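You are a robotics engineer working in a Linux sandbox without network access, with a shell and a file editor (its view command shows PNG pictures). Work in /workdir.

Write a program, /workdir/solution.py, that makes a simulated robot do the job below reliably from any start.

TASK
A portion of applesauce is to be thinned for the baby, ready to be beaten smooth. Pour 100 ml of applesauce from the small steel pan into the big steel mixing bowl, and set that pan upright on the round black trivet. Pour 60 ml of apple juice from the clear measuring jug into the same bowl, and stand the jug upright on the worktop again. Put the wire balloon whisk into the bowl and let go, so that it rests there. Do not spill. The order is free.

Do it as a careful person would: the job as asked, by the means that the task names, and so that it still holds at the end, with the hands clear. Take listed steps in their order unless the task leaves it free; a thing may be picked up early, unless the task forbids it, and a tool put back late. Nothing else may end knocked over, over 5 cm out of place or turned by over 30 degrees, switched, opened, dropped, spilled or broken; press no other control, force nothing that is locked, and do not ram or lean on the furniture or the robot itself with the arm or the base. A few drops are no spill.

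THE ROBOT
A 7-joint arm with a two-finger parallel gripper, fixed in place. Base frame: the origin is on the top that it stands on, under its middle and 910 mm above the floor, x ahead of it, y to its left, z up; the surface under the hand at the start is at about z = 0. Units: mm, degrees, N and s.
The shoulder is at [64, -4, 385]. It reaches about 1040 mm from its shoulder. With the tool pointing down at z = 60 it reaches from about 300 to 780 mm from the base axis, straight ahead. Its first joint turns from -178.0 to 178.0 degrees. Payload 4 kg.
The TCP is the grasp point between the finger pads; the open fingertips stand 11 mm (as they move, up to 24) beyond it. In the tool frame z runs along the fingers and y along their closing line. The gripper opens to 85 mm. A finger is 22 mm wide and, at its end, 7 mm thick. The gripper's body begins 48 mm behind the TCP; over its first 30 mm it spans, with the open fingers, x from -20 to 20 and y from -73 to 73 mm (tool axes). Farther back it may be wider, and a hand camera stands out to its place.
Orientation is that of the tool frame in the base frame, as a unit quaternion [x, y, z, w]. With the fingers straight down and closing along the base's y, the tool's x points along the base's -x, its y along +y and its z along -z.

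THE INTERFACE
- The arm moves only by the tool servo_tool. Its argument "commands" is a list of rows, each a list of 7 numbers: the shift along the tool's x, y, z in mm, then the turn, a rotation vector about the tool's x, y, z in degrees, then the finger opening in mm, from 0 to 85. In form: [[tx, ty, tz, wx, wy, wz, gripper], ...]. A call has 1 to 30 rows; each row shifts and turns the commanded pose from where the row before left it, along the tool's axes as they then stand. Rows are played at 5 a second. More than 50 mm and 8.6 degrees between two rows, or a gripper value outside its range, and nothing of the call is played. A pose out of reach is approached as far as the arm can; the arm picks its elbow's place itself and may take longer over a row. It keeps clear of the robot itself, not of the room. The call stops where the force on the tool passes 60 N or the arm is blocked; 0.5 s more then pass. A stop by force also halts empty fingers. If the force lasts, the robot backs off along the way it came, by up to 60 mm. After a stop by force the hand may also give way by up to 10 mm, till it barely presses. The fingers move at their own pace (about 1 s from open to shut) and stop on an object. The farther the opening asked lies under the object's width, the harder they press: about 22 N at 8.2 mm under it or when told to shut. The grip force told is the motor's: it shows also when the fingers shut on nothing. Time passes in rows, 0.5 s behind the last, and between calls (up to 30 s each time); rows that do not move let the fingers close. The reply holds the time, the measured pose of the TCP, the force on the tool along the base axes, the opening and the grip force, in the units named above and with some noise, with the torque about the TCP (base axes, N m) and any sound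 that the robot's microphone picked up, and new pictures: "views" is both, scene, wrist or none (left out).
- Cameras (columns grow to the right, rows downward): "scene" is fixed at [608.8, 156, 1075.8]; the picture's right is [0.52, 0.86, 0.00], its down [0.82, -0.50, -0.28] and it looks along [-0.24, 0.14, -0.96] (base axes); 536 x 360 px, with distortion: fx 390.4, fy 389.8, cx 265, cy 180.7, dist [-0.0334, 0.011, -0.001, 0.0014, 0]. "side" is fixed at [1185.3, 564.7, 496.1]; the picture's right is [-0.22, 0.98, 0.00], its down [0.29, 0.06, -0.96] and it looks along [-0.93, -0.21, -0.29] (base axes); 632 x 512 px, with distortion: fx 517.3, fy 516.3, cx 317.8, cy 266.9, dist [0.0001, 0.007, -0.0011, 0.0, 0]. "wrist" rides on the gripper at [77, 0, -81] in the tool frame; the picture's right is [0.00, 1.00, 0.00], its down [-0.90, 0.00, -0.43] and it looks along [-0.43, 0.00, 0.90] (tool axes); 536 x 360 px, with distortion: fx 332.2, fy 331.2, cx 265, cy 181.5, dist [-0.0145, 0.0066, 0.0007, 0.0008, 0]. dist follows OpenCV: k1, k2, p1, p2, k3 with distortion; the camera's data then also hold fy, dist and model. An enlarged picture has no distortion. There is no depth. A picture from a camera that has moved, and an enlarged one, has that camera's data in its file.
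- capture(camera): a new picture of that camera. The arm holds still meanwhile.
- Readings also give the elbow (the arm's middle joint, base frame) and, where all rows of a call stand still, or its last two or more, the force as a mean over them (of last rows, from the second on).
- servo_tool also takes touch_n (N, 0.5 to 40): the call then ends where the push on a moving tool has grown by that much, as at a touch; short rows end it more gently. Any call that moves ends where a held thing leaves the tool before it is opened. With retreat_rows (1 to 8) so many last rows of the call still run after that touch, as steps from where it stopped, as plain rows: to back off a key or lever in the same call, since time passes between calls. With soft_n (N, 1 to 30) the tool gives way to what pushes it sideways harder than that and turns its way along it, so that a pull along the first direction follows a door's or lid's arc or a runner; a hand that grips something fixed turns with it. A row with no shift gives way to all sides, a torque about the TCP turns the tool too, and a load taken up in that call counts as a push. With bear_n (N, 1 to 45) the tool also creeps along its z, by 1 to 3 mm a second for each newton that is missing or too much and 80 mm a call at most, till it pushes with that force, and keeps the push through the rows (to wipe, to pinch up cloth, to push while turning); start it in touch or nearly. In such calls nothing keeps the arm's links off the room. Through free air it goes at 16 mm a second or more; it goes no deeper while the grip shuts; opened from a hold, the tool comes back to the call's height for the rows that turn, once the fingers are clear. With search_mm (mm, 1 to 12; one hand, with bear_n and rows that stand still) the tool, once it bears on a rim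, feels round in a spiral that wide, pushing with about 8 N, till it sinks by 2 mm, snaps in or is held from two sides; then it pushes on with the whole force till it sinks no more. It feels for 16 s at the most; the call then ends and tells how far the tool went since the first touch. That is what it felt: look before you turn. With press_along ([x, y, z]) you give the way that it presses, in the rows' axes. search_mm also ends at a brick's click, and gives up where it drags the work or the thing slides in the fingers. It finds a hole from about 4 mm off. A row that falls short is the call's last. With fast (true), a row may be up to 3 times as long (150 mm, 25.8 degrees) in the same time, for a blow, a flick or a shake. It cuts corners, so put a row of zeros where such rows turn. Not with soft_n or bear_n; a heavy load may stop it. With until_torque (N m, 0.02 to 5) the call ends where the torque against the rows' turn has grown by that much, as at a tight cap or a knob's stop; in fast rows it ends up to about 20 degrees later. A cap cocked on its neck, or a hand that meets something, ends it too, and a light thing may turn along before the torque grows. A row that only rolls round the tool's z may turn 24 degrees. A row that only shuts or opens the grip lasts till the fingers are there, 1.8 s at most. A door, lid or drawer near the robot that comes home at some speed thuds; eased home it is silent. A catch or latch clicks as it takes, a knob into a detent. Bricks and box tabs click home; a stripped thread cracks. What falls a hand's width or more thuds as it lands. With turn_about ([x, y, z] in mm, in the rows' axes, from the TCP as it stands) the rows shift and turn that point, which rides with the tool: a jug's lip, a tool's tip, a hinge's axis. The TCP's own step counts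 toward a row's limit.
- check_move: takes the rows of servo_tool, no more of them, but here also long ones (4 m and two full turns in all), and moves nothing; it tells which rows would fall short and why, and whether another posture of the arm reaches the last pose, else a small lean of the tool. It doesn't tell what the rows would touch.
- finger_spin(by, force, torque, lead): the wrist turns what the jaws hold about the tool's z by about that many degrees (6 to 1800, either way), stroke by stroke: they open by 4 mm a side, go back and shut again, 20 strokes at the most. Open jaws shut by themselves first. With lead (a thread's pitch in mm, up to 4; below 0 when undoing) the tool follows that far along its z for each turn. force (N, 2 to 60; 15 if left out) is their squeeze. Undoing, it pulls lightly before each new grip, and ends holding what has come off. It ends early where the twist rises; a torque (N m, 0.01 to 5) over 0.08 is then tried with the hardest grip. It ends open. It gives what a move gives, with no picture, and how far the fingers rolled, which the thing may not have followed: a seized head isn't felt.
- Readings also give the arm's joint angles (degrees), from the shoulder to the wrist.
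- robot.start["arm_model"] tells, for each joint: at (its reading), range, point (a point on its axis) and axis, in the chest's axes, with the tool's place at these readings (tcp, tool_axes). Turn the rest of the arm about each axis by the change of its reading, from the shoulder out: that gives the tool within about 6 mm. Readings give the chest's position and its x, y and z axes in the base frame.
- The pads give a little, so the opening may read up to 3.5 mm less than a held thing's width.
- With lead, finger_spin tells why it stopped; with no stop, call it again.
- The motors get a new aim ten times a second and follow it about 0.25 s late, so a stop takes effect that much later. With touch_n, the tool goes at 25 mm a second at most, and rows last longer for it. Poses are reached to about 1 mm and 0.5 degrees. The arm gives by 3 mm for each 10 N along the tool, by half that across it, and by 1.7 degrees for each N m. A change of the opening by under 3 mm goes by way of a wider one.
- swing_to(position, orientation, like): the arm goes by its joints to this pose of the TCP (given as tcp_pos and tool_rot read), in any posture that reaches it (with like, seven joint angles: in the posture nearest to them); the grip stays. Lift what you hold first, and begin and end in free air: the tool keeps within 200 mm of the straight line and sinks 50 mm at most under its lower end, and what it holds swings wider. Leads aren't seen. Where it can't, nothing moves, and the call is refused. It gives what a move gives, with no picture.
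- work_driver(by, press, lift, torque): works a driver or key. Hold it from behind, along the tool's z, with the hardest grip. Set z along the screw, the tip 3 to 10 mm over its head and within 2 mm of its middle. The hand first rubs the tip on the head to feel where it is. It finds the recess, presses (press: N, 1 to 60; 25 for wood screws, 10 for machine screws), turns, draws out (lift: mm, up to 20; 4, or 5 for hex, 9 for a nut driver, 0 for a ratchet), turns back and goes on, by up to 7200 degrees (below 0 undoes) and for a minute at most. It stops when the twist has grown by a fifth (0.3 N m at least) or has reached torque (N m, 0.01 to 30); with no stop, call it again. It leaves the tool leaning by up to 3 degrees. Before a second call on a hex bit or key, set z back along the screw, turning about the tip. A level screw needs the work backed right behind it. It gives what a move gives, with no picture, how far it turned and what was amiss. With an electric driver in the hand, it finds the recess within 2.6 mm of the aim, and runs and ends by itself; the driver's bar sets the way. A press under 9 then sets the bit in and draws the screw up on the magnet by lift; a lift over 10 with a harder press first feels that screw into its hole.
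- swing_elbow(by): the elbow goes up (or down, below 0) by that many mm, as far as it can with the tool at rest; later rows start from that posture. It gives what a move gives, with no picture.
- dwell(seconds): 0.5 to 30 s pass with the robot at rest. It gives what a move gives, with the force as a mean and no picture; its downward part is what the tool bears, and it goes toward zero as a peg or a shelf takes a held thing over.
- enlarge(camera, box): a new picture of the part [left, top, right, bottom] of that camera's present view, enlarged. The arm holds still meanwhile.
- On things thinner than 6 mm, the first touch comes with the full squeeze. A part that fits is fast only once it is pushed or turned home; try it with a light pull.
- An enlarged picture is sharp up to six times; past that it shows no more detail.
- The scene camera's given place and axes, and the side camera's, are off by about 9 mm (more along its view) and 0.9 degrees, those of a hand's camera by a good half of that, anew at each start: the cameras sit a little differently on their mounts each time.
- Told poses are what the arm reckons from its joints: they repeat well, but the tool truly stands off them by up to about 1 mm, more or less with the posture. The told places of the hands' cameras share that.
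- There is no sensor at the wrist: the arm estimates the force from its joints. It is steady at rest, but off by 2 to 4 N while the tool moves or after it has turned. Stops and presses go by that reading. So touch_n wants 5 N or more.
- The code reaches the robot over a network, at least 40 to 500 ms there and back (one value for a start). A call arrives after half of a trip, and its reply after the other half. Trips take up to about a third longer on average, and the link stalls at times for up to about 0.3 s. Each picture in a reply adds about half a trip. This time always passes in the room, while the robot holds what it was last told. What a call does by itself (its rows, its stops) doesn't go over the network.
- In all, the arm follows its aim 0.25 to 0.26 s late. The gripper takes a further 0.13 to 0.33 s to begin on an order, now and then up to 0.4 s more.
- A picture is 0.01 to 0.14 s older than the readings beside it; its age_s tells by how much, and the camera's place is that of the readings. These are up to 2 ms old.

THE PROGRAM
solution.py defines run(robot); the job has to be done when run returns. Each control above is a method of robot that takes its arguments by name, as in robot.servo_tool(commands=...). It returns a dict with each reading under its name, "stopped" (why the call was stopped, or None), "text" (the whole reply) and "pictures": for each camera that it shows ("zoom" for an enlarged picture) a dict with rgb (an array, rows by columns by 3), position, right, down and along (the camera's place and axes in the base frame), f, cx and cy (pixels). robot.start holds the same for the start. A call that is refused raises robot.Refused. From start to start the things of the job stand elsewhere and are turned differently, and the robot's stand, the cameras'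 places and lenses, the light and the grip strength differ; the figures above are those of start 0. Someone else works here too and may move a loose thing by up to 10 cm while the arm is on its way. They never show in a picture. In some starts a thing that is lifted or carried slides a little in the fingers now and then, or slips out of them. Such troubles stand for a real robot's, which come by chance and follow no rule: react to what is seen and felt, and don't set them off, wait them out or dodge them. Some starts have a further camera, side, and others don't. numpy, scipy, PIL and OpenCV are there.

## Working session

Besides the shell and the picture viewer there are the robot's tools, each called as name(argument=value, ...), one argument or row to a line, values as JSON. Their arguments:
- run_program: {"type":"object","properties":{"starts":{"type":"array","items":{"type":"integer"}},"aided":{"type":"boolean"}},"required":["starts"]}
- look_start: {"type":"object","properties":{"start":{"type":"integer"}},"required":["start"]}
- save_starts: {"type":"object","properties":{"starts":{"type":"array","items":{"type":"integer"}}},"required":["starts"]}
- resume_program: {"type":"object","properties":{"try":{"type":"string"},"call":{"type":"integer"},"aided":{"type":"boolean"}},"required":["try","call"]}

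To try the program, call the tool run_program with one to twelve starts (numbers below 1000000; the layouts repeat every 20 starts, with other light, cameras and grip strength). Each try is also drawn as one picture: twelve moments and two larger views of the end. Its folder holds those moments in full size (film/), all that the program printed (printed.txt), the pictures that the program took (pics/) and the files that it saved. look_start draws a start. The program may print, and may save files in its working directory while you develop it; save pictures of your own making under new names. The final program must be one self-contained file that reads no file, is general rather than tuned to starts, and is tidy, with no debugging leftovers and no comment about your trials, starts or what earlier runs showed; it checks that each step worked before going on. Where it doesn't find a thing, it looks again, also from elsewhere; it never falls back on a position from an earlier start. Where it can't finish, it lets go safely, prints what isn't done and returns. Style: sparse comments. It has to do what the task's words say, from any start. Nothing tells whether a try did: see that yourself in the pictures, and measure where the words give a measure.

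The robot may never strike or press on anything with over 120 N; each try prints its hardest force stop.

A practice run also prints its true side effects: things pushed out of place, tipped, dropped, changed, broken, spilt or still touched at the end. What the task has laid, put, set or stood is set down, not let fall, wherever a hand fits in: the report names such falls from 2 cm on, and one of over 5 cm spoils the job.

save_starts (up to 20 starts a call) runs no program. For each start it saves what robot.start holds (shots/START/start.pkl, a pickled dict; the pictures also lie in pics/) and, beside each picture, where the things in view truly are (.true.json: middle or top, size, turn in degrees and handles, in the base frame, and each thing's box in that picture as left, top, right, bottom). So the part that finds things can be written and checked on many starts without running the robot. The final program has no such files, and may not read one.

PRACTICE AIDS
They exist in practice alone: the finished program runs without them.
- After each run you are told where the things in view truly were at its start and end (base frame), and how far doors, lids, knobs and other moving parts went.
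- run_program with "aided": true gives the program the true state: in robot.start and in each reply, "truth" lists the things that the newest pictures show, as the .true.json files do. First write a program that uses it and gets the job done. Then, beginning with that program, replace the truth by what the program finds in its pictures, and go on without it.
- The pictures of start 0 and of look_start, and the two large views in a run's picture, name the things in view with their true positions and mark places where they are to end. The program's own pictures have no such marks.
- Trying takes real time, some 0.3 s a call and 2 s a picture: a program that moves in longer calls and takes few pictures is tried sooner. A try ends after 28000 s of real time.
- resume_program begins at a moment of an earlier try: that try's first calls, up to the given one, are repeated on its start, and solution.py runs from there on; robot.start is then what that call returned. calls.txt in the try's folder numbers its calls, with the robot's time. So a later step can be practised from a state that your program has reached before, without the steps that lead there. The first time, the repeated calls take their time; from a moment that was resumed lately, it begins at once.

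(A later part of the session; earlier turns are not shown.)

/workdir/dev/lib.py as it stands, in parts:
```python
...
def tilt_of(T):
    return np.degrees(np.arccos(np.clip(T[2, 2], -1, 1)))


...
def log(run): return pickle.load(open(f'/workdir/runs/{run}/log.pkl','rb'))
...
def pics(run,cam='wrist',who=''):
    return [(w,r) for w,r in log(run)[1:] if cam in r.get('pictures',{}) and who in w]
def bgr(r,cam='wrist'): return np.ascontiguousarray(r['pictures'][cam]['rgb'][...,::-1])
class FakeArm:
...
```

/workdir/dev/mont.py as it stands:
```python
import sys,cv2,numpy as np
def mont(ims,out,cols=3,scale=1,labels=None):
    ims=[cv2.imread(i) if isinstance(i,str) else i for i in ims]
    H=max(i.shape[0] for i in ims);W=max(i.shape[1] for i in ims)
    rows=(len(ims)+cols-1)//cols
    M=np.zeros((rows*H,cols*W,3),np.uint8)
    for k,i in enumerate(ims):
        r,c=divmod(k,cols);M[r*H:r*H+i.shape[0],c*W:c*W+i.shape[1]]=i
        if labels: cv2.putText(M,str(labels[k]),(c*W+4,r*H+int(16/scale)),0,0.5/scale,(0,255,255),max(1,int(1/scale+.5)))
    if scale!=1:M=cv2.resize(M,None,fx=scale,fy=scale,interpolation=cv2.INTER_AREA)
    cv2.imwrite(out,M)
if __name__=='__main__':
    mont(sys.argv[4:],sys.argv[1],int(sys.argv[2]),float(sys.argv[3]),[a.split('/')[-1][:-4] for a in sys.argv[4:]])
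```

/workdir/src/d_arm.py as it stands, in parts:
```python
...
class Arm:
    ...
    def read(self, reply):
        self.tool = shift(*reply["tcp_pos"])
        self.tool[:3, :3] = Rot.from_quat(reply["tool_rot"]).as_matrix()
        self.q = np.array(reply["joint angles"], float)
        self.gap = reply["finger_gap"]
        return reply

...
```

```bash
cd /workdir; cat src/f_job.py
```

```text
# ---------------------------------------------------------------- the job

def tipping(vessel, tilt):
    """The vessel tipped toward its spout, with the lip at the origin."""
    return turn(np.cross(Z, unit(vessel.lip * (1, 1, 0))), tilt) @ shift(*-vessel.lip)


def kept_at(vessel, tilt):
    """What the vessel holds, level with its lip, at that tilt."""
    up = tipping(vessel, tilt)[2, :3]
    brink = unit(vessel.lip * (1, 1, 0)) * (vessel.hollow.radius + vessel.hollow.slope * vessel.height) + vessel.height * Z
    return vessel.hollow.volume(up, up @ brink)


def tilt_keeping(vessel, volume):
    return brentq(lambda tilt: kept_at(vessel, tilt) - max(volume, 1), 0, 90)


class Job:
    CARRY_HEIGHT = 170
    SAUCE_ONSET, SAUCE_PER_DEGREE, SAUCE_PER_BOUT = 38.1, 7.2, 4
    JUICE_REST, JUICE_LEAD = 52, -2.5
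    JUICE_SHARES = (5, 12, 22, 35), (0.75, 1.12, 1.08, 0.72)  # by the ml missing: the share of it that a bout aims at

    def __init__(self, robot):
        self.robot = robot
        self.arm = Arm(robot)
        self.sight = Sight(robot, self.arm)
        self.places = self.sight.places
        self.taken_from, self.taken_by, self.worktop = None, None, []
        self.sauce_in_bowl, self.sauce_tilt = 0.0, self.SAUCE_ONSET
        self.juice_before, self.juice_left, self.lead = None, None, self.JUICE_LEAD

    def approach(self, tool):
        ready = tool @ shift(z=-90)
        return [self.arm.upright(tool), raised(ready, 200), ready, tool]

    @staticmethod
    def retreat(tool):
        back = tool @ shift(z=-70)
        return [back, raised(back, 200)]

    def handling(self, tools):
        return self.approach(tools[0]) + list(tools[1:]) + self.retreat(tools[-1])

    def take(self, thing, grip):
        arm = self.arm
        if not self.sight.scene_calibrated:
            self.sight.calibrate_scene()
        route = self.approach(self.places[thing] @ grip.tool)
        arm.swing(arm.posture(route[0][None])[0])
        arm.travel(route[1:-1], 35, 8)
        T = self.sight.recheck(thing)
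        arm.opening = grip.opening
        arm.move(T @ grip.tool @ shift(z=-55), speed=8)
        T = self.sight.recheck(thing)
        if arm.move(T @ grip.tool, speed=10, touch_n=15)["stopped"]:
            raise Trouble(f"the fingers met something on their way to the {thing.name}")
        arm.fingers(0)
        if not grip.gaps[0] < arm.gap < grip.gaps[1]:
            arm.fingers(grip.opening)
            raise Trouble(f"the fingers missed the {thing.name}")
        arm.held, arm.grip, arm.least_gap = thing, inv(T) @ arm.tool, grip.gaps[0]
        self.taken_from, self.taken_by = T, grip

    def lift(self):
        self.arm.move(shift(z=30) @ self.arm.pose, speed=8)
        self.check_hold()
        self.demand_good_grip()
        self.arm.move(self.hoisted(self.taken_from), speed=14, rate=3)

    def hoisted(self, T):
        """The held thing at carrying height, drawn in as far as the arm needs to get it there."""
        wrist = apply(T @ self.arm.grip, -310 * Z) * (1, 1, 0) - self.arm.base
        return shift(*-unit(wrist) * max(0, np.linalg.norm(wrist) - 665)) @ raised(T, self.CARRY_HEIGHT)

    def check_hold(self):
        if self.arm.held is Pan:
            self.sight.held_pan()
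        elif self.arm.held is Jug:
            self.sight.held_jug(self.juice_left)

    def held_well(self):
        slide, sag = apart(self.arm.grip, self.taken_by.tool)
        return slide < 15 and sag < 15

    def demand_good_grip(self):
        if not self.held_well():
            raise Trouble(f"the {self.arm.held.name} slid in the fingers")

    def carry(self, *route):
        self.arm.carry(route, self.sight.posts(self.arm.held))

    def set_down(self, T):
        """Lower the held vessel until it bears, which also rights it if it has sagged in the fingers."""
        arm = self.arm
        for _ in range(3):
            arm.move(shift(z=-2) @ T, speed=4, rate=2, touch_n=9)
            if arm.pose[2, 3] < T[2, 3] + 6:
                break
        self.let_go()

    def let_go(self):
        arm = self.arm
        self.places[arm.held] = arm.pose
        arm.held, arm.grip = None, np.eye(4)
        arm.fingers(self.taken_by.opening)
        self.withdraw()

    def withdraw(self):
        arm = self.arm
        if arm.tool[2, 3] < 235:
            back, above = self.retreat(arm.tool)
            with suppress(Short):
                arm.play(arm.path(arm.tool, back, 15, 8) + arm.path(back, above, 40, 8))
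            with suppress(Short):
                arm.move(arm.upright(arm.tool))

    def over_bowl(self, vessel, yaw, tilt):
        """The vessel's pose for pouring; the lip comes down as the foot swings clear of the bowl's rim."""
        x, y, _ = self.places[Bowl][:3, 3]
        ahead = vessel.lip_ahead * unit(vessel.lip * (1, 1, 0))
        return standing(x, y, yaw, np.interp(tilt, *vessel.lip_heights)) @ shift(*ahead) @ tipping(vessel, tilt)

    def tilting(self, vessel, yaw, first, last, rate):
        return [self.over_bowl(vessel, yaw, t) for t in np.linspace(first, last, int(abs(last - first) / rate) + 2)[1:]]

    def bring_to_bowl(self, vessel, most):
        """Carry the vessel upright over the bowl, from a side that lets it tip that far; gives its yaw."""
        yaws = np.arange(-180, 180, 10)
        routes = [[raised(self.over_bowl(vessel, yaw, 0), self.CARRY_HEIGHT)]
                  + [self.over_bowl(vessel, yaw, tilt) for tilt in (0, most / 2, most)] for yaw in yaws]
        cost = self.arm.follow(routes, self.sight.posts(vessel))[0]
        cost = cost + 0.2 * (np.roll(cost, 1) + np.roll(cost, -1)).clip(0, 30)
        if cost.min() >= Arm.BLOCKED:
            raise Trouble(f"the arm cannot tip the {vessel.name} over the bowl")
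        self.carry(routes[cost.argmin()][0])
        return yaws[cost.argmin()]

    def arrive(self, target, bring):
        """Bring the held thing over a target until the target is seen to be still there."""
        for _ in range(4):
            result = bring()
            self.check_hold()
            moved = self.sight.watch(target)
            if moved is None:
                self.carry(raised(self.taken_from, self.CARRY_HEIGHT))
                if self.sight.watch(target) == 0:
                    return bring()
            elif moved < 6:
                return result
        raise Trouble(f"the {target.name} is not seen where it should be")

    # ---- applesauce

    def room_for(self, thing, T):
        x, radius, low, _ = np.transpose(thing.posts)
        side, above = gap_to_posts(apply(T, np.c_[x, 0 * x, low]), self.sight.posts(thing))
        return np.maximum(side - radius[:, None], above).min()

    def crowding(self, thing, points, reach):
        """How far the points lie within reach of a thing that the hand has yet to get at."""
        if thing not in self.places:
            return 0
        body = apply(self.places[thing], [x * X for x, *_ in thing.posts])
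        return (reach - np.linalg.norm((points[..., None, :] - body)[..., :2], axis=-1).min(-1)).clip(0)

    def swivel(self, angle):
        """The pan's poses as it turns where it stands, edged outward if its handle has to pass the robot's stand."""
        T = self.places[Pan]
        out = T[:3, 3] - self.arm.base
        turned = np.array([T @ turn(Z, angle * k) for k in np.linspace(0, 1, 12)])
        ends = np.linalg.norm(apply(turned, [222 * X])[:, 0] - self.arm.base, axis=1)
        push = max(0, 255 - ends.min()) * (ends.min() < ends[0] - 1)
        return np.r_[[T], shift(*push * unit(out)) @ turned]

    def turn_pan(self, angle):
        """Turn the pan on the worktop by that angle, or by as much of it as one grip allows."""
        options = [(grip, self.swivel(angle * share)) for share in (1, 0.75, 0.5) for grip in PAN_PINCH]
        routes = [self.handling(way[::2] @ grip.tool) for grip, way in options]
        grip, way = options[self.arm.choose(routes, self.sight.posts(Pan), np.repeat((0, 20, 22), 2))]
        self.take(Pan, grip)
        way = [self.arm.pose, *way[1:]]
        shares = np.linspace(0, 1, int(apart(way[1], way[2])[1] / 3.5) + 2)[1:]
        self.arm.play([T for a, b in zip(way, way[1:]) for T in between(a, b, spin_between(a, b), shares)])
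        self.let_go()

    def take_pan(self):
        for _ in range(4):
            self.sight.find(Pan)
            least = min(10, self.room_for(Pan, self.places[Pan]) - 1)
            bearing = heading(self.places[Bowl][:3, 3] - self.arm.base)
            options, routes = [], []
            for angle in range(-270, 271, 15):
                way = self.swivel(angle)
                if all(self.room_for(Pan, T) > least for T in way):
                    for yaw in (bearing - 75, bearing - 95):
                        onward = [raised(T, self.CARRY_HEIGHT) for T in (way[-1], self.over_bowl(Pan, yaw, 0))]
                        onward += [self.over_bowl(Pan, yaw, tilt) for tilt in (34, 68)]
                        routes.append(self.approach(way[-1] @ PAN_GRIP.tool) + [T @ PAN_GRIP.tool for T in onward])
                        options.append((angle, way))
            dislike = [14 * (angle != 0) + abs(angle) / 25 + apart(way[0], way[-1])[0] / 3 for angle, way in options]
            angle = options[self.arm.choose(routes, self.sight.posts(Pan), dislike)][0]
            if angle == 0:
                self.take(Pan, PAN_GRIP)
                return self.lift()
            self.turn_pan(angle)
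        raise Trouble("the pan's handle stays out of reach")

    def sauce_bout(self, yaw, tilt):
        arm = self.arm
        arm.play(arm.path(arm.pose, self.over_bowl(Pan, yaw, 0), 20, 3, grip=arm.grip) + self.tilting(Pan, yaw, 0, 30, 5))
        self.check_hold()
        self.sauce_tilt, self.sauce_in_bowl = tilt, SAUCE_ML
        arm.play(arm.path(arm.pose, self.over_bowl(Pan, yaw, 30), 20, 3, grip=arm.grip) + self.tilting(Pan, yaw, 30, tilt, 2))
        arm.play([arm.pose] * 20 + self.tilting(Pan, yaw, tilt, 30, 5))
        arm.play(self.tilting(Pan, yaw, 30, 0, 5))

    def measure_sauce(self):
        """A heap cannot be measured; the amount reckoned from the tilt then stands."""
        seen = self.sight.sauce_in_bowl()
        if seen is not None:
            self.sauce_in_bowl = seen
        print(f"applesauce in the bowl: {self.sauce_in_bowl:.0f} ml ({'reckoned' if seen is None else 'measured'})")

    def pour_sauce(self):
        """Pour in bouts, each as much steeper than the last as the missing amount needs."""
        while self.sauce_in_bowl < SAUCE_ML - 6:
            yaw = self.arrive(Bowl, lambda: self.bring_to_bowl(Pan, 68))
            self.demand_good_grip()
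            tilt = self.sauce_tilt + (SAUCE_ML - self.sauce_in_bowl - self.SAUCE_PER_BOUT) / self.SAUCE_PER_DEGREE
            if tilt > 68:
                raise Trouble("too little applesauce comes out")
            self.sauce_bout(yaw, tilt)
            self.arm.move(self.over_bowl(Pan, yaw, 0) @ shift(-45, 80, 10), speed=20, rate=3)
            self.sight.watch(Bowl)
            self.measure_sauce()
            self.check_hold()

    def bring_to_trivet(self):
        x, y, _ = self.places[Trivet][:3, 3]
        poses = [standing(x, y, yaw, Trivet.height) for yaw in range(-180, 180, 8)]
        routes = [[raised(T, self.CARRY_HEIGHT), T] for T in poses]
        dislike = [self.crowding(Jug, apply(T, 220 * X), 350) / 20 for T in poses]
        best = self.arm.choose(routes, self.sight.posts(Pan, Trivet), dislike)
        self.carry(routes[best][0])
        return poses[best]

    def applesauce(self):
        self.sight.find(Bowl)
        if self.sauce_in_bowl:
            self.measure_sauce()
        self.take_pan()
        self.pour_sauce()
        self.arm.move(raised(self.arm.pose, self.CARRY_HEIGHT), speed=20)
        T = self.arrive(Trivet, self.bring_to_trivet)
        self.arm.move(shift(z=40) @ T, speed=22)
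        self.check_hold()
        self.set_down(T)
        self.sight.find(Pan)
        self.sight.watch(Trivet)
        if np.linalg.norm((self.places[Pan] - self.places[Trivet])[:2, 3]) > 30:
            raise Trouble("the pan does not stand in the middle of the trivet")

    # ---- apple juice

    def jug_spots(self):
        """Free places for the jug, among those where the job's things have stood and so on the same stretch of worktop."""
        self.worktop += [T[:2, 3] for T in self.places.values()]
        hull, jug = cv2.convexHull(np.float32(self.worktop)), self.places[Jug][:3, 3]
        spots = level_grid(jug, 30, 10).reshape(-1, 3)
        inside = np.array([cv2.pointPolygonTest(hull, (float(x), float(y)), True) for x, y, _ in spots])
        room = gap_to_posts(spots, self.sight.posts(Jug))[0].min(1) - Jug.radius
        cost = (np.linalg.norm(spots - self.arm.base, axis=1) + 0.4 * np.linalg.norm(spots - jug, axis=1)
                + 4 * (62 - room).clip(0) + 2 * (30 - inside).clip(0) + self.crowding(Whisk, spots, 230))
        return [spots[k] for k in np.argsort(cost) if room[k] > 15 and inside[k] > 0][:1] + [jug]

    def turn_jug(self, spot, wanted):
        """Pinch the jug by its rim and move it, just clear of the worktop, so that its handle comes within reach."""
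        T, posts = self.places[Jug], self.sight.posts(Jug)
        now = heading(T[:, 0])
        reach = self.arm.follow([self.approach(T @ grip.tool) for grip in JUG_PINCH], posts)[0]
        short = wrap(wanted - now)
        angles = [full - np.copysign(less, full) for full in (short, short - np.copysign(360, short))
                  for less in (0, 20, 40, 60, 90, 120) if less <= abs(full) + 20 and abs(full) - less < 170]
        options = []
        for angle in angles:
            way = between(T, standing(*spot[:2], now + angle), angle, np.linspace(0, 1, 11))
            if min(self.room_for(Jug, step) for step in way) >= min(12, self.room_for(Jug, T) - 1):
                options += [(grip, angle, way) for grip, cost in zip(JUG_PINCH, reach) if cost < Arm.BLOCKED]
        if not options:
            return False
        cost, _ = self.arm.follow([self.handling(way[::2] @ grip.tool) for grip, _, way in options], posts)
        cost += [(wrap(now + angle - wanted) / 25) ** 2 + 5 * (1 + grip.tool[2, 2]) for grip, angle, _ in options]
        if cost.min() >= Arm.BLOCKED:
            return False
        grip, angle, way = options[cost.argmin()]
        self.take(Jug, grip)
        self.arm.move(shift(z=14) @ self.arm.pose, speed=5)
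        self.arm.move(shift(z=14) @ way[-1], speed=14, rate=5, spin=angle)
        self.set_down(way[-1])
        return True

    def take_jug(self):
        for attempt in range(5):
            view = self.sight.find(Jug)
            T = self.places[Jug]
            if self.juice_left is None:
                self.juice_left = juice_standing(view, T)
            tool = T @ JUG_GRIP.tool
            cost, _ = self.arm.follow([self.approach(tool) + [shift(z=40) @ tool]], self.sight.posts(Jug))
            if cost[0] < 8 + 8 * attempt:
                self.take(Jug, JUG_GRIP)
                return self.lift()
            if not any(self.turn_jug(spot, heading(self.arm.base - spot)) for spot in self.jug_spots()):
                break
        raise Trouble("the jug's handle stays out of reach")

    def measure_juice(self, yaw):
        """Measure what is left, once it lies still, with the jug tipped a little short of pouring."""
        arm, rest = self.arm, self.over_bowl(Jug, yaw, self.JUICE_REST)
        arm.play(arm.path(arm.pose, rest, 8, 1.5, grip=arm.grip) + [rest] * 12)
        self.juice_left = self.sight.held_jug(self.juice_left, measure=True)
        self.juice_before = self.juice_before or self.juice_left

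    def juice_missing(self):
        return JUICE_ML - (self.juice_before or self.juice_left) + self.juice_left

    def juice_bout(self, yaw):
        """Tip the jug to where it keeps the right amount; lead learns how much further that is than reckoned."""
        arm, rest, missing, before = self.arm, self.JUICE_REST, self.juice_missing(), self.juice_left
        self.juice_left -= missing * np.interp(missing, *self.JUICE_SHARES)
        tilt = tilt_keeping(Jug, self.juice_left) + self.lead
        arm.play(arm.path(arm.pose, self.over_bowl(Jug, yaw, rest), 10, 2, grip=arm.grip)
                 + self.tilting(Jug, yaw, rest, tilt - 6, 2) + self.tilting(Jug, yaw, tilt - 6, tilt, 0.8))
        arm.play([arm.pose] * 15 + self.tilting(Jug, yaw, tilt, rest + 3, 3))
        self.measure_juice(yaw)
        print(f"apple juice in the bowl: {self.juice_before - self.juice_left:.0f} ml")
        lacked = tilt - self.lead - tilt_keeping(Jug, self.juice_left)
        self.lead += 0.25 if before - self.juice_left < 1.5 else np.clip(lacked / 2, -0.4, 0.2)

    def pour_juice(self):
        arm, rest = self.arm, self.JUICE_REST
        yaw = self.arrive(Bowl, lambda: self.bring_to_bowl(Jug, 84))
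        arm.play(arm.path(arm.pose, self.over_bowl(Jug, yaw, 0), 20, 3, grip=arm.grip) + self.tilting(Jug, yaw, 0, rest - 15, 4))
        self.check_hold()
        self.measure_juice(yaw)
        while self.juice_missing() > 4 and self.held_well() and self.lead < 1:
            self.juice_bout(yaw)
        arm.play(arm.path(arm.pose, self.over_bowl(Jug, yaw, rest), 10, 2, grip=arm.grip) + self.tilting(Jug, yaw, rest, 0, 4))
        self.check_hold()

    def apple_juice(self):
        self.sight.find(Bowl)
        self.take_jug()
        if self.juice_missing() > 4:
            self.pour_juice()
        poses = [standing(*spot[:2], yaw) for spot in self.jug_spots() for yaw in range(-180, 180, 12)]
        routes = [[self.hoisted(T), shift(z=40) @ T, T] for T in poses]
        dislike = [30 * (k // 30) + self.crowding(Whisk, apply(T, 95 * X), 200) / 25 for k, T in enumerate(poses)]
        best = self.arm.choose(routes, self.sight.posts(Jug), dislike)
        self.carry(*routes[best][:2])
        self.check_hold()
        self.set_down(poses[best])
        self.sight.find(Jug)
        if self.juice_missing() > 4:
            raise Trouble("the jug needs a fresh grip")

    # ---- whisk

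    def in_bowl(self, yaw):
        """The whisk leaning in the bowl, with its handle on the rim."""
        x, y, _ = self.places[Bowl][:3, 3]
        return standing(x, y, yaw) @ shift(-54, 0, 95) @ turn(Y, 39) @ shift(z=-20)

    def bring_whisk(self):
        poses = [self.in_bowl(yaw) for yaw in range(-180, 180, 15)]
        routes = [[shift(z=130) @ T, T] for T in poses]
        best = self.arm.choose(routes, self.sight.posts(Whisk, Bowl))
        self.carry(routes[best][0])
        return poses[best]

    def whisk_rests(self):
        view = self.sight.find(Bowl)
        return any(Whisk.contrast(view, self.in_bowl(yaw) @ shift(y=aside)) > 0.15
                   for aside in (0, -12, 12, -24, 24) for yaw in range(0, 360, 3))

    def draw_out_whisk(self):
        """Where the whisk lies under the bowl's rim, draw it out and lay it down with its handle past the bowl."""
        T = self.places[Whisk]
        bowl = apply(inv(T), self.places[Bowl][:3, 3])
        out = np.clip(bowl[0], -140, 140) * X - bowl
        if np.linalg.norm(out) > 182:
            return False
        step = shift(*198 * unit(out) - out + (bowl[0] - 30) * (-100 < bowl[0] < 30) * X)
        routes = [self.handling([T @ grip.tool, T @ step @ grip.tool]) for grip in WHISK_PINCH]
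        dislike = [6 * (grip.tool[0, 3] > 0) + 5 * abs(grip.tool[1, 2]) + 5 * (1 + grip.tool[2, 2]) for grip in WHISK_PINCH]
        self.take(Whisk, WHISK_PINCH[self.arm.choose(routes, self.sight.posts(Whisk), dislike)])
        self.arm.travel([self.taken_from @ way for way in (shift(z=4), shift(z=4) @ step, step)], 8, 3)
        self.let_go()
        return True

    def take_whisk(self):
        for _ in range(4):
            self.sight.find(Whisk)
            if not self.draw_out_whisk():
                break
        T = self.places[Whisk]
        options = [(grip, self.in_bowl(heading(T[:, 0]) + angle)) for grip in WHISK_GRIPS for angle in (-90, -45, 0, 45, 90)]
        routes = [self.approach(T @ grip.tool) + [raised(T, self.CARRY_HEIGHT) @ grip.tool, shift(z=130) @ goal @ grip.tool]
                  for grip, goal in options]
        dislike = [grip.tool[2, 3] / 4 - grip.tool[0, 3] / 40 + 5 * abs(grip.tool[1, 2]) for grip, _ in options]
        self.take(Whisk, options[self.arm.choose(routes, self.sight.posts(Whisk), dislike)][0])
        self.lift()

    def whisk(self):
        if self.whisk_rests():
            return
        self.take_whisk()
        T = self.arrive(Bowl, self.bring_whisk)
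        self.arm.move(shift(z=30) @ T, speed=15, rate=3)
        self.arm.move(shift(z=3) @ T, speed=4, touch_n=6)
        self.let_go()
        if not self.whisk_rests():
            raise Trouble("the whisk is not seen in the bowl")

    # ---- the whole

    def put_back(self, anywhere):
        arm = self.arm
        here = standing(*arm.pose[:2, 3], spin_between(np.eye(4), arm.pose), self.taken_from[2, 3])
        if anywhere or apart(arm.pose, here)[0] < 45:
            return self.set_down(here)
        arm.move(raised(here, max(arm.pose[2, 3], self.CARRY_HEIGHT)), speed=20, rate=4)
        self.carry(self.hoisted(self.taken_from), shift(z=50) @ self.taken_from)
        self.set_down(self.taken_from)

    def recover(self):
        """Put back whatever is held, or failing that lower it where it is, and clear the hand."""
        for failures in range(5):
            with suppress(Trouble, self.robot.Refused):
                return self.put_back(anywhere=failures > 2) if self.arm.held else self.withdraw()

    def attempt(self, step, tries=10):
        for _ in range(tries):
            try:
                step()
                return True
            except (Trouble, self.robot.Refused) as trouble:
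                print(f"{step.__name__}: {trouble}")
                self.recover()
                if isinstance(trouble, Lost):
                    break
        return False

    def run(self):
        self.sight.survey()
        ready = self.attempt(self.sight.calibrate_wrist)
        for step, words in ((self.applesauce, "pouring the applesauce and setting its pan on the trivet"),
                            (self.apple_juice, "pouring the apple juice and standing the jug on the worktop"),
                            (self.whisk, "resting the whisk in the bowl")):
            if not (ready and self.attempt(step)):
                print(f"Not done: {words}")


def juice_standing(view, T):
    """The volume of juice in the standing jug, from the height of its edge."""
    def fit(z):
        return support([(view, [apply(T, Jug.hollow.shore(Z, z)[0])])])

    heights = np.arange(13, 80, 0.5)
    return Jug.hollow.volume(Z, heights[ndimage.gaussian_filter1d([fit(z) for z in heights], 3).argmax()])


def run(robot):
    Job(robot).run()
```

```bash
cd /workdir; cat src/z_dev.py; cat dev/sim.py; cat dev/all.sh dev/ed.py dev/lib.py dev/o.sh
```

```text
# ================================================================ development only
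import sys, pickle, time, traceback
np.set_printoptions(precision=1, suppress=True, linewidth=220)
_NAMES = {Bowl: 'steel mixing bowl', Pan: 'milk pan', Jug: 'measuring jug', Whisk: 'whisk', Trivet: 'trivet'}
_KNOWN = ('time', 'tcp_pos', 'tool_rot', 'ft_force', 'mean force', 'torque', 'finger_gap', 'grip_force', 'joint angles', 'elbow', 'chest position', 'chest axes', "joints allow a turn about the tool's z of")


def tilt_of(T):
    return np.degrees(np.arccos(np.clip(T[2, 2], -1, 1)))


class Spy:
    def __init__(s, robot):
        s.robot, s.start, s.Refused = robot, robot.start, robot.Refused
        s.log = [('start', robot.start)]
        s.n, s.t, s.truth, s.job = 0, 0, {}, None
        s.note(robot.start)

    def note(s, r):
        s.t = r.get('time', s.t)
        for t in r.get('truth', []):
            if 'top' in t:
                t = dict(t, centre=t['top'][:2] + [9])
            old = s.truth.get(t['name'])
            held = s.job and s.job.arm.held and _NAMES[s.job.arm.held] == t['name']
            c = lambda t: np.array(t.get('centre', t.get('top')), float)
            if old and not held and np.linalg.norm(c(t) - c(old)) > 2.5:
                print(f"    !! #{s.n} t{s.t:.0f} {t['name']} moved {c(old)} {old.get('yaw')} -> {c(t)} {t.get('yaw')} tilt {t.get('tilt')}")
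            s.truth[t['name']] = dict(t, at=s.n)

    def __getattr__(s, name):
        def call(**k):
            r = getattr(s.robot, name)(**k)
            s.n += 1
            s.note(r)
            who = '>'.join(f.name for f in traceback.extract_stack() if f.name not in ('call', 'wrapped', 'play', 'run', 'attempt', '<module>', 'main', '<lambda>') and 'run_' not in f.name)
            a = s.job.arm if s.job else None
            s.log.append((who, dict(r, n=s.n, call=name, args=k, grip=a and a.grip.copy(), held=a and a.held and a.held.name,
                                    mounts=s.job and dict(s.job.sight.mounts), places=s.job and {t.name: T for t, T in s.job.places.items()})))
            extra = [l for l in r['text'].split('\n') if l.split(':')[0] not in _KNOWN and 'pics/' not in l and l.strip()]
            if r.get('stopped') or name != 'swing_elbow' and any('heard' in l or 'reach' in l for l in extra):
                print(f"    #{s.n} t{s.t:.0f} {who[-40:]}: {r.get('stopped')} {[l[:110] for l in extra if 'stopped' not in l]} F{r.get('ft_force')}")
            return r
        return call

    def error(s, thing, T):
        t = s.truth.get(_NAMES[thing])
        if not t:
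            return ''
        c = np.array(t.get('centre', t.get('top')), float)
        mid = {Pan: (75.5, -4, 49), Jug: (15, 0, 73), Bowl: (0, 0, 63), Trivet: (0, 0, 9), Whisk: (0, 0, 27)}[thing]
        return (f"err {apply(T, mid) - c} yaw {0 if thing.round else wrap(heading(T[:, 0]) - t['yaw']):.1f} tilt {tilt_of(T):.1f}/{t.get('tilt')}"
                + (f" (old {s.n - t['at']})" if t['at'] != s.n else ''))


def trace(spy, owner, name, tell):
    plain = getattr(owner, name)

    def wrapped(*a, **k):
        t0 = time.process_time()
        out = plain(*a, **k)
        print(f"  #{spy.n} t{spy.t:.0f} cpu{time.process_time() - t0:.1f} {name} {tell(out, *a, **k)} q{spy.job.arm.q.round().astype(int)}", flush=True)
        return out
    setattr(owner, name, wrapped)


def make_job(spy):
    return Job(spy)


def run(robot):
    real, sys.stdout = sys.stdout, open('out.txt', 'w')
    spy = Spy(robot)
    try:
        job = spy.job = make_job(spy)
        S, A = job.sight, job.arm
        trace(spy, S, 'find', lambda o, th, *a, **k: f"{th.name} {spy.error(th, S.places[th])}")
        trace(spy, S, 'recheck', lambda o, th: f"{th.name} {spy.error(th, S.places[th])}")
        trace(spy, S, 'watch', lambda o, th: f"{th.name} {o} {spy.error(th, S.places[th])}")
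        trace(spy, S, 'fit_held', lambda o, *a, **k: f"{o[1]} {spy.error(A.held, A.pose)} gap {A.gap}")
        trace(spy, S, 'calibrate_scene', lambda o: f"{S.mounts['scene'][:3, 3]}")
        trace(spy, S, 'sauce_in_bowl', lambda o, *a: f"{o}")
        trace(spy, job, 'take', lambda o, th, g: f"{th.name} pitch {np.degrees(np.arcsin(-g.tool[2, 2])):.0f} {spy.error(th, A.pose)} gap {A.gap} F {spy.log[-1][1].get('grip_force')}")
        trace(spy, job, 'let_go', lambda o, *a: '')
        trace(spy, job, 'bring_to_bowl', lambda o, *a: f"{o}")
        trace(spy, job, 'whisk_rests', lambda o: f"{o}")
        trace(spy, job, 'measure_juice', lambda o, y: f"before {job.juice_before:.1f} left {job.juice_left:.1f} lead {job.lead:.2f}")
        job.run()
    except Exception:
        traceback.print_exc(file=sys.stdout)
    print('end', spy.n, spy.t)
    sys.stdout.close()
    sys.stdout = real
    pickle.dump(spy.log, open('log.pkl', 'wb'))
    print(''.join(l for l in open('out.txt') if not l.startswith('  '))[-900:])
# kinematic stand-in for the robot, with perception replaced by the truth
from lib import *
import io,contextlib
class Fake:
    class Refused(Exception): pass
    def __init__(s,st,W):
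        s.start=st; s.ch=Chain(st); s.q=np.array(st['joint angles'],float)[None]; p,R,_,_=s.ch.forward(s.q); s.T=shift(*p[0]); s.T[:3,:3]=R[0]; s.t=0; s.gap=85; s.want=21; s.slack=99; s.Q=[]
    def rep(s):
        p,R,_,_=s.ch.forward(s.q)
        return {'tcp_pos':p[0],'tool_rot':Rot.from_matrix(R[0]).as_quat(),'joint angles':s.q[0],'finger_gap':s.gap,'grip_force':20,'stopped':None}
    def servo_tool(s,commands,**k):
        for r in commands:
            assert np.linalg.norm(r[:3])<=50 and np.linalg.norm(r[3:6])<=8.6, r
            s.T=s.T@nudge(np.array(r)); s.q,m,_=s.ch.inverse(s.q,s.T[None]); s.gap=r[6] or s.want; s.Q.append(s.q[0])
        s.t+=len(commands)/5+.8
        return s.rep()
    def swing_to(s,position,orientation,like):
        s.q=np.array(like,float)[None]; p,R,_,_=s.ch.forward(s.q); s.T=shift(*p[0]); s.T[:3,:3]=R[0]; s.t+=5
        return s.rep()
def simulate(st,W,verbose=False):
    r=Fake(st,W); j=globals().get('make_job',Job)(r); S=j.sight; notes=[]
    S.survey=lambda:S.places.update(W)
    def find(th): S.look_at(th,apply(S.places[th],th.middle),0); S.places[th]=standing(*S.places[th][:2,3],heading(S.places[th][:,0]),S.footing(th,S.places[th])[2]); th is Jug and S.aim(apply(S.places[th],110*Z),86,300,0)
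    S.find=find
    def calibrate_wrist():
        find(Trivet); t=W[Trivet][:3,3]; S.aim(t,78,320,0,0); S.aim(t+130*toward(heading(t-j.arm.base)-90),72,520,0,110)
    S.calibrate_wrist=calibrate_wrist
    S.calibrate_scene=S.held_pan=lambda *a:None
    class V: hide=lambda *a:None
    S.look=V
    S.watch=lambda th:0.; S.held_jug=lambda v,measure=False:v; S.sauce_in_bowl=lambda:100
    for th in NAMES: th.recheck=staticmethod(lambda v,T:T)
    import lib; lib.juice_standing=lambda v,T:150
    j.whisk_rests=lambda:(find(Bowl),S.places[Whisk][2,3]>50)[1]
    take=j.take
    def take2(th,g):
        r.want=np.mean(g.gaps); take(th,g); notes.append(f"{th.name[0].upper()}{np.degrees(np.arcsin(-g.tool[2,2])):.0f}@{heading(j.arm.pose[:,0]):.0f}"+(str(j.arm.q.round().astype(int)) if verbose else ''))
    j.take=take2
    lg=j.let_go
    def lg2(): notes.append(f"put{j.arm.pose[:2,3].round().astype(int) if j.arm.held is Jug else ''}@{heading(j.arm.pose[:,0]):.0f}"+(str(j.arm.q.round().astype(int)) if verbose else '')); lg()
    j.let_go=lg2
    bb=j.bring_to_bowl
    def bb2(v,m): y=bb(v,m); notes.append(f'pour{y}'); return y
    j.bring_to_bowl=bb2
    o=io.StringIO()
    with contextlib.redirect_stdout(o):
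        try: j.run()
        except Trouble as e: print('CRASH',e)
    bad=[l for l in o.getvalue().split('\n') if l and 'in the bowl:' not in l and not l.startswith('Done')]
    return f"{r.t:.0f}s J3max{np.abs(r.Q)[10:,2].max():.0f} "+' '.join(notes),bad
def layout(s):
    st=pickle.load(open(f'../shots/{s%20}/start.pkl','rb')); tr=json.load(open(f'../shots/{s%20}/pics/000_scene.true.json'))['things']
    return st,{th:true_pose(tr,th) for th in NAMES}
import os
if os.environ.get('X'): exec(open(os.environ['X']).read())
if __name__=='__main__':
    for s in (map(int,sys.argv[1:]) if sys.argv[1:] else range(20)):
        t=time.time(); print(s,*simulate(*layout(s),len(sys.argv) in (2,3,4)),round(time.time()-t))
export OMP_NUM_THREADS=1 OPENBLAS_NUM_THREADS=1; cd /workdir/dev
(python3 sim.py 0 1 2 3 4 5 6 7 8 9 > /tmp/a.txt & python3 sim.py 10 11 12 13 14 15 16 17 18 19 > /tmp/b.txt; wait); cat /tmp/a.txt /tmp/b.txt | sed 's/  */ /g' | cut -c1-250
def sub(path, old, new, n=1):
    s=open(path).read(); assert s.count(old)==n,(path,old,s.count(old)); open(path,'w').write(s.replace(old,new))
def between(path, first, last, new):
    """replace from the start of first up to (not including) last"""
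    s=open(path).read(); assert s.count(first)==1,(first,s.count(first)); i=s.index(first); j=s.index(last,i+1) if last else len(s)
    open(path,'w').write(s[:i]+new+s[j:])
A,B,C,D,E_,F,DEV=['/workdir/src/'+x for x in ('a_head.py','b_shapes.py','c_view.py','d_arm.py','e_sight.py','f_job.py','z_dev.py')]
import glob,pickle,time,sys,json
sys.path.insert(0,'/workdir/dev')
for _f in sorted(glob.glob('/workdir/src/[a-y]_*.py')): exec(compile(open(_f).read(),_f,'exec'))
from mont import mont
np.set_printoptions(precision=2, suppress=True, linewidth=200)
NAMES={Bowl:'steel mixing bowl',Pan:'milk pan',Jug:'measuring jug',Whisk:'whisk',Trivet:'trivet'}
def tilt_of(T):
    return np.degrees(np.arccos(np.clip(T[2, 2], -1, 1)))


def true_pose(things, th):
    t=[t for t in things if t['name']==NAMES[th]]
    if not t: return None
    t=t[0]; c=t.get('centre',t.get('top'))
    return standing(c[0],c[1],t['yaw'])@shift(*-np.array({Pan:[75.5,-4,0],Jug:[15,0,0]}.get(th,[0,0,0])))
def log(run): return pickle.load(open(f'/workdir/runs/{run}/log.pkl','rb'))
def err(T,G,th):
    return np.r_[T[:2,3]-G[:2,3], 0 if th.round else wrap(heading(T[:,0])-heading(G[:,0]))]
def overlay(v,curves,up=1,col=(0,255,0),im=None):
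    if im is None: im=cv2.resize(np.ascontiguousarray(v.rgb[...,::-1]).astype(np.uint8),None,fx=up,fy=up,interpolation=cv2.INTER_CUBIC)
    for c in curves:
        for u in ((v.project(c)+.5)*up-.5):
            if 0<=u[0]<im.shape[1]-1 and 0<=u[1]<im.shape[0]-1: cv2.circle(im,(int(round(u[0])),int(round(u[1]))),1,col,-1)
    return im
def ov(v,th,T,**k): return overlay(v,[apply(T,c) for c in th.outline(apply(inv(T),v.eye))],**k)

def wview(r,cam='wrist'):
    return View(r['pictures'][cam],r['mounts']['wrist' if cam=='zoom' else cam])
def pics(run,cam='wrist',who=''):
    return [(w,r) for w,r in log(run)[1:] if cam in r.get('pictures',{}) and who in w]
def bgr(r,cam='wrist'): return np.ascontiguousarray(r['pictures'][cam]['rgb'][...,::-1])
class FakeArm:
    def __init__(s,r):
        s.tool=shift(*r['tcp_pos']); s.tool[:3,:3]=Rot.from_quat(r['tool_rot']).as_matrix(); s.gap=r['finger_gap']; s.grip=r['grip'] if r.get('grip') is not None else np.eye(4); s.base=np.array([64,-4,0.])
        s.held={t.name:t for t in NAMES}.get(r.get('held'))
    pose=Arm.pose
def sight_at(r):
    S=Sight.__new__(Sight); S.arm=FakeArm(r); S.mounts=dict(r['mounts']); S.places={t:r['places'][t.name] for t in NAMES if t.name in r['places']}
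    if 'wrist' in r.get('pictures',{}): S.look=lambda:S.wrist_view(r['pictures']['wrist'])
    return S
#!/bin/bash
# o.sh run [grep -v pattern]
for d in /workdir/runs/$1; do echo "== $d"; grep -vE "${2:-zzzz}" $d/out.txt | sed -E 's/  */ /g; s/\[ /[/g; s/ cpu[0-9.]*//; s/ tilt 0.0\/0//; s/ yaw 0.0//; s/\. /  /g; s/  */ /g' | { [ -n "$Q" ] && cat || sed -E 's/ q\[.*//'; } | cut -c1-190; done
```

```bash
cd /workdir; sh dev/o.sh '025_start200' ' lid moved' | head -60; cd dev; cat > t46.py <<'E'
from lib import *
P=pics('025_start200','zoom','sauce')
print(len(P))
ims=[cv2.resize(bgr(r,'zoom'),(480,360)) for w,r in P]
cv2.imwrite('/tmp/m7.png',np.hstack(ims))
E
python3 t46.py
```

```text
== /workdir/runs/025_start200
 #2 t23 find trivet err [-0.6 -1.8 0 ]
 #8 t38 find mixing bowl err [1.5 0.1 0 ]
 #10 t44 find pan err [0.7 1.3 -0 ] yaw 0.3
 #11 t44 calibrate_scene [7.1 -14.8 -5 ]
 #14 t62 recheck pan err [0.1 1.6 -0 ] yaw 0.5
 #16 t65 recheck pan err [0.6 1.6 -0 ] yaw 0.5
 #18 t71 take pan pitch 90 err [0.6 0.6 -0 ] yaw 0.5 gap 24.5 F 41.8
 #22 t82 let_go
 #25 t90 find pan err [0.4 0.1 0 ] yaw 0.4
 #28 t100 recheck pan err [0.1 0.6 0 ] yaw -0.1
 #30 t103 recheck pan err [0.2 0.6 0 ]
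 !! #31 t107 milk pan moved [497 83 49.] -106.0 -> [499 87 49.] -106.0 tilt 2
 #32 t109 take pan pitch 48 err [-1.8 -3.4 -0 ] tilt 0.0/2 gap 24.8 F 41.6
 #34 t112 fit_held [] err [-1 1 -0.1] yaw -0.2 tilt 1.3/2 gap 24.8
 #35 t115 applesauce>take_pan>lift>move: stopped in row 11: the held thing left the tool; the commanded pose is now the measured one [] F[0.1, 0.3, -1.0]
applesauce: the pan slipped out of the fingers
 #41 t127 find mixing bowl err [1.4 0.3 0 ]
 #43 t133 find pan err [0.2 0.2 0 ] yaw 0.5
 #46 t143 recheck pan err [-0 0.9 0 ] yaw 0.1
 #48 t146 recheck pan err [-0.2 1.3 0 ] yaw -0.0
 !! #49 t150 milk pan moved [502 81 49.] -106.0 -> [504 87 49.] -106.0 tilt 2
 #50 t152 take pan pitch 48 err [-1.2 -4.7 -0 ] yaw -0.0 tilt 0.0/2 gap 24.8 F 42.2
 #52 t155 fit_held [] err [-0 1.8 -1.4] yaw -0.1 tilt 4.3/2 gap 24.8
 #54 t163 bring_to_bowl -30
 #55 t164 fit_held [] err [-0.8 -0.4 -1.1] yaw -0.2 tilt 5.2/5 gap 24.8
 #57 t165 watch mixing bowl 0.0 err [1.4 0.3 0 ]
 #59 t170 fit_held [] err [0.5 -0.9 0.6] yaw -0.7 tilt 29.9/30 gap 24.8
 #65 t184 watch mixing bowl 0.0 err [1.4 0.3 0 ]
 #67 t186 sauce_in_bowl 0.0
applesauce in the bowl: 0 ml (measured)
 #68 t187 fit_held [] err [-1 0.3 -2.7] yaw -0.3 tilt 1.7/1 gap 24.8
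 #69 t191 bring_to_bowl -50
 #70 t192 fit_held [] err [0.6 -0.3 -0.4] yaw 0.4 tilt 1.8/0 gap 24.8
 #72 t193 watch mixing bowl 0.0 err [1.4 0.3 0 ]
 #74 t197 fit_held [] err [-0.1 -0.7 0.6] yaw -0.6 tilt 29.9/30 gap 24.8
 #80 t214 watch mixing bowl 0.0 err [1.4 0.3 0 ]
 #82 t215 sauce_in_bowl None
applesauce in the bowl: 100 ml (reckoned)
 #83 t216 fit_held [] err [1.6 -2.6 3.6] yaw -0.3 tilt 2.7/2 gap 24.8
 #86 t223 fit_held [] err [0.7 1.8 -1.7] yaw 0.3 tilt 3.7/3 gap 24.8
 #88 t225 watch trivet 0.0 err [1.2 0.9 0 ]
 #90 t229 fit_held [] err [-0.4 0.8 -0.7] yaw 0.2 tilt 0.8/1 gap 24.8
 #94 t240 let_go
 #97 t251 find pan err [0.8 -0.6 -0 ] yaw 0.3
 #99 t255 watch trivet 0.0 err [1.2 0.9 0 ]
 #101 t259 find mixing bowl err [1.3 -0 0 ]
 #105 t273 find jug err [2.3 3.3 -0 ] yaw -0.2
 #108 t282 recheck jug err [0.9 1.7 -0 ] yaw -0.1
 #110 t285 recheck jug err [0.8 1.5 -0 ] yaw -0.2
 !! #112 t291 measuring jug moved [368 717 73.] 52.0 -> [370 722 73.] 47.0 tilt 1
 #112 t291 take jug pitch 70 err [-1.2 -3.5 -0 ] yaw 4.8 tilt 0.0/1 gap 6.5 F 41.4
 #118 t307 let_go
 #123 t320 find jug err [1.1 1.4 0 ] yaw -0.3
 #126 t331 recheck jug err [0.5 0.5 0 ] yaw -0.8
 #128 t334 recheck jug err [0.5 0.8 0 ] yaw -0.7
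 #130 t340 take jug pitch 72 err [0.5 0.8 0 ] yaw 0.3 gap 21.2 F 42.1
 #132 t342 fit_held [-7.4] err [0 1.1 -0.2] yaw 0.3 tilt 2.6/0 gap 21.2
 #134 t349 bring_to_bowl -40
 #135 t350 fit_held [1.3] err [0 0.1 1.2] yaw 0.2 tilt 1.7/2 gap 21.2
2
```

View /tmp/m7.png

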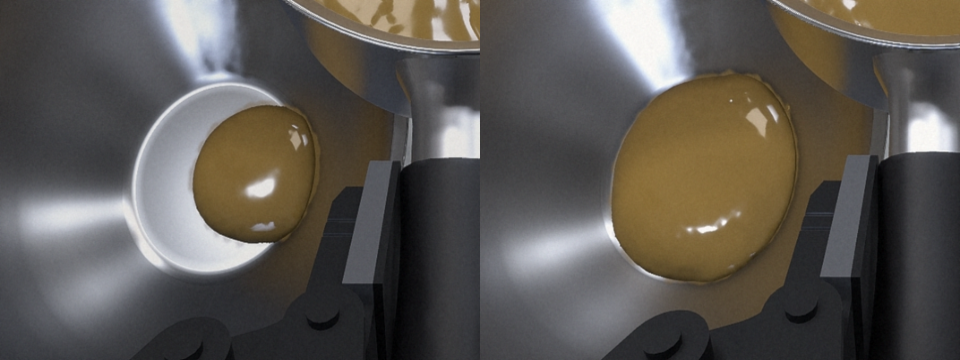

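```bash
cd /workdir/dev; ls ../runs | grep 025; cat > t47.py <<'E'
from lib import *
rows=[]
for run in ('025_start200','025_start205','025_start212'):
    P=[(w,r) for w,r in pics(run,'wrist','held_pan')]
    print(run,[(r['n'],round(tilt_of(FakeArm(r).pose))) for w,r in P])
    ims=[]
    for w,r in P:
        if tilt_of(FakeArm(r).pose)<12:
            im=bgr(r).copy(); cv2.putText(im,f"{run[-3:]} #{r['n']}",(5,20),0,0.6,(0,255,0),2); ims.append(im[:300,110:430])
    ims=(ims[1:]+[ims[0]*0]*6)[:5]
    rows.append(np.hstack(ims))
cv2.imwrite('/tmp/m7.png',np.vstack(rows))
E
python3 t47.py
```

```text
025_start200
025_start205
025_start207
025_start208
025_start212
025_start213
025_start214
025_start219
025_start200 [(34, 0), (52, 0), (55, 0), (59, 30), (68, 0), (70, 0), (74, 30), (83, 0), (86, 0), (90, 0)]
025_start205 [(20, 0), (23, 0), (27, 30), (36, 0), (39, 0), (43, 0)]
025_start212 [(36, 1), (39, 0), (43, 30), (52, 0), (55, 0), (59, 0)]
```

View /tmp/m7.png

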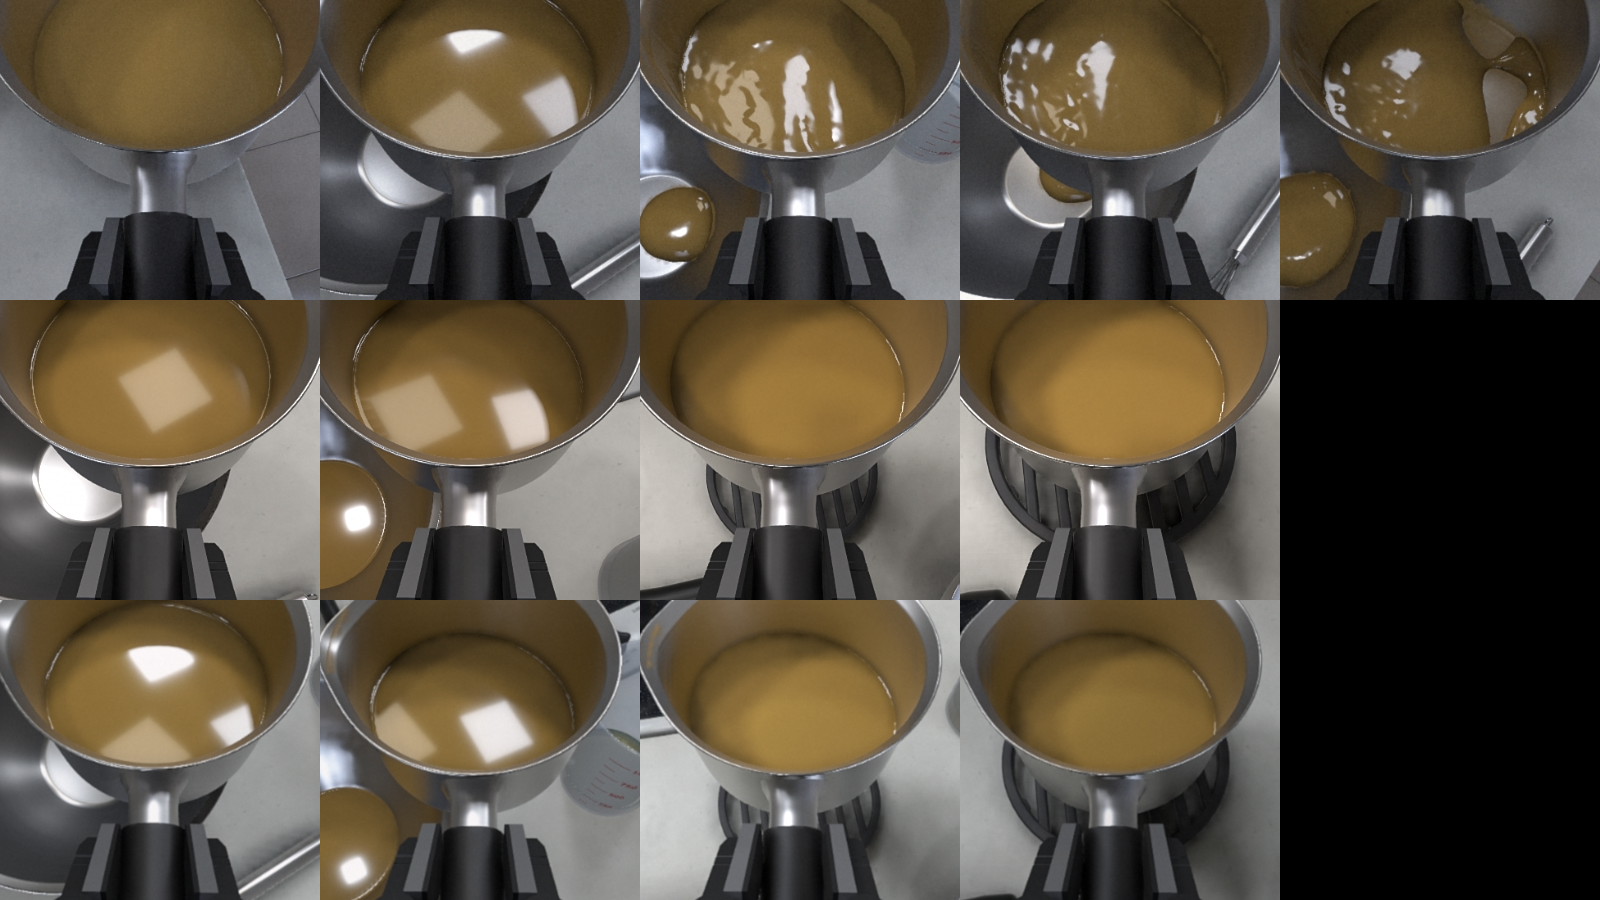

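```bash
cd /workdir/runs; for d in 0*_start*; do [ -f $d/out.txt ] && grep -H " sauce_in_bowl " $d/out.txt | sed -E 's/\/out.txt://; s/cpu[0-9.]* sauce_in_bowl//; s/ q\[.*//' | awk '{printf "%s %s %s %.5s | ",$1,$2,$3,$4} END{if(NR)print ""}'; done | sort -t t -k4 -n | awk '{print}' | column -t | cut -c1-150
```

```text
bash: column: command not found
```

```bash
cd /workdir/runs; python3 - <<'E'
import glob,re
R=[]
for f in glob.glob('0*_start*/out.txt'):
    m=re.findall(r'#(\d+) t(\d+) cpu\S+ sauce_in_bowl (\S+)',open(f).read())
    if m: R.append((int(m[0][1]),f.split('/')[0],[(int(a),int(b),c[:5]) for a,b,c in m]))
for r in sorted(R): print(r[1],*r[2])
E
```

```text
023_start1002 (35, 87, '102.3')
017_start102 (33, 88, '83.38') (46, 111, '72.35') (59, 134, '123.4')
017_start114 (33, 89, '84.13') (46, 113, '73.92') (59, 136, '60.88') (72, 160, '150.7')
017_start119 (33, 89, '82.88') (46, 115, '111.5')
021_start126 (35, 90, '99.49')
017_start105 (33, 91, '96.45')
017_start118 (33, 92, '91.73') (46, 116, '82.17') (59, 140, '49.60') (72, 165, '142.3')
020_start118 (33, 92, '106.2')
017_start110 (33, 93, '85.24') (46, 117, '74.39') (59, 142, '66.04')
018_start118 (33, 93, '91.05')
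018_start110 (33, 94, '85.53')
018_start117 (33, 94, '87.76')
017_start103 (33, 95, '88.10')
017_start112 (33, 95, '93.75') (46, 118, '103.7')
020_start110 (33, 95, '75.20')
021_start131 (35, 95, '104.0')
025_start205 (35, 95, '104.6')
025_start214 (35, 96, '100.9')
025_start219 (35, 96, '98.53')
017_start117 (33, 97, '94.91') (46, 120, '99.69')
019_start114 (43, 97, '83.27')
023_start1004 (35, 98, '104.0')
019_start118 (43, 100, '96.67') (57, 121, '103.2')
020_start117 (33, 100, '94.41')
021_start124 (35, 105, '99.88')
021_start120 (49, 134, '104.0')
023_start1003 (53, 136, '101.4')
023_start1011 (60, 137, '105.9')
017_start108 (51, 148, '94.24') (64, 171, '97.97')
025_start212 (51, 151, '101.3')
021_start127 (51, 154, '99.09')
017_start115 (45, 156, '93.05')
025_start207 (51, 161, '102.7')
025_start208 (51, 161, '102.2')
017_start109 (48, 164, '84.63') (61, 193, '73.49') (74, 222, '121.5')
021_start136 (51, 164, '100.1')
025_start213 (49, 164, '102.6') (62, 195, '102.9') (86, 254, '103.1') (110, 314, '103.3') (134, 373, '103.2') (158, 432, '103.3') (182, 490, '103.2') (206, 548, '103.1') (230, 609, '103.2') (254, 668, '103.6')
021_start121 (50, 165, '102.0')
021_start133 (49, 165, '101.4')
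023_start1010 (78, 181, '98.43')
025_start200 (67, 186, '0.0') (82, 215, 'None')
023_start1005 (89, 228, '97.73')
```

```bash
cd /workdir/dev; cat > t48.py <<'E'
from lib import *
rows=[]
for run in ('017_start102','017_start114','017_start118','017_start119','017_start112'):
    L=log(run)[1:]
    Z=[i for i,(w,r) in enumerate(L) if 'zoom' in r.get('pictures',{}) and 'sauce_in' in w]
    ims=[]
    for i in Z[:3]:
        im=bgr(L[i-1][1]).copy(); cv2.putText(im,f"{run[-3:]} #{L[i][1]['n']}",(5,20),0,0.6,(0,255,0),2); ims+= [cv2.resize(im[:300,:430],(315,220)),cv2.resize(bgr(L[i][1],'zoom'),(250,220))]
    im=np.hstack(ims); rows.append(np.pad(im,((0,0),(0,565*3-im.shape[1]),(0,0))))
cv2.imwrite('/tmp/m7.png',np.vstack(rows))
E
python3 t48.py
```

```text
(no output)
```

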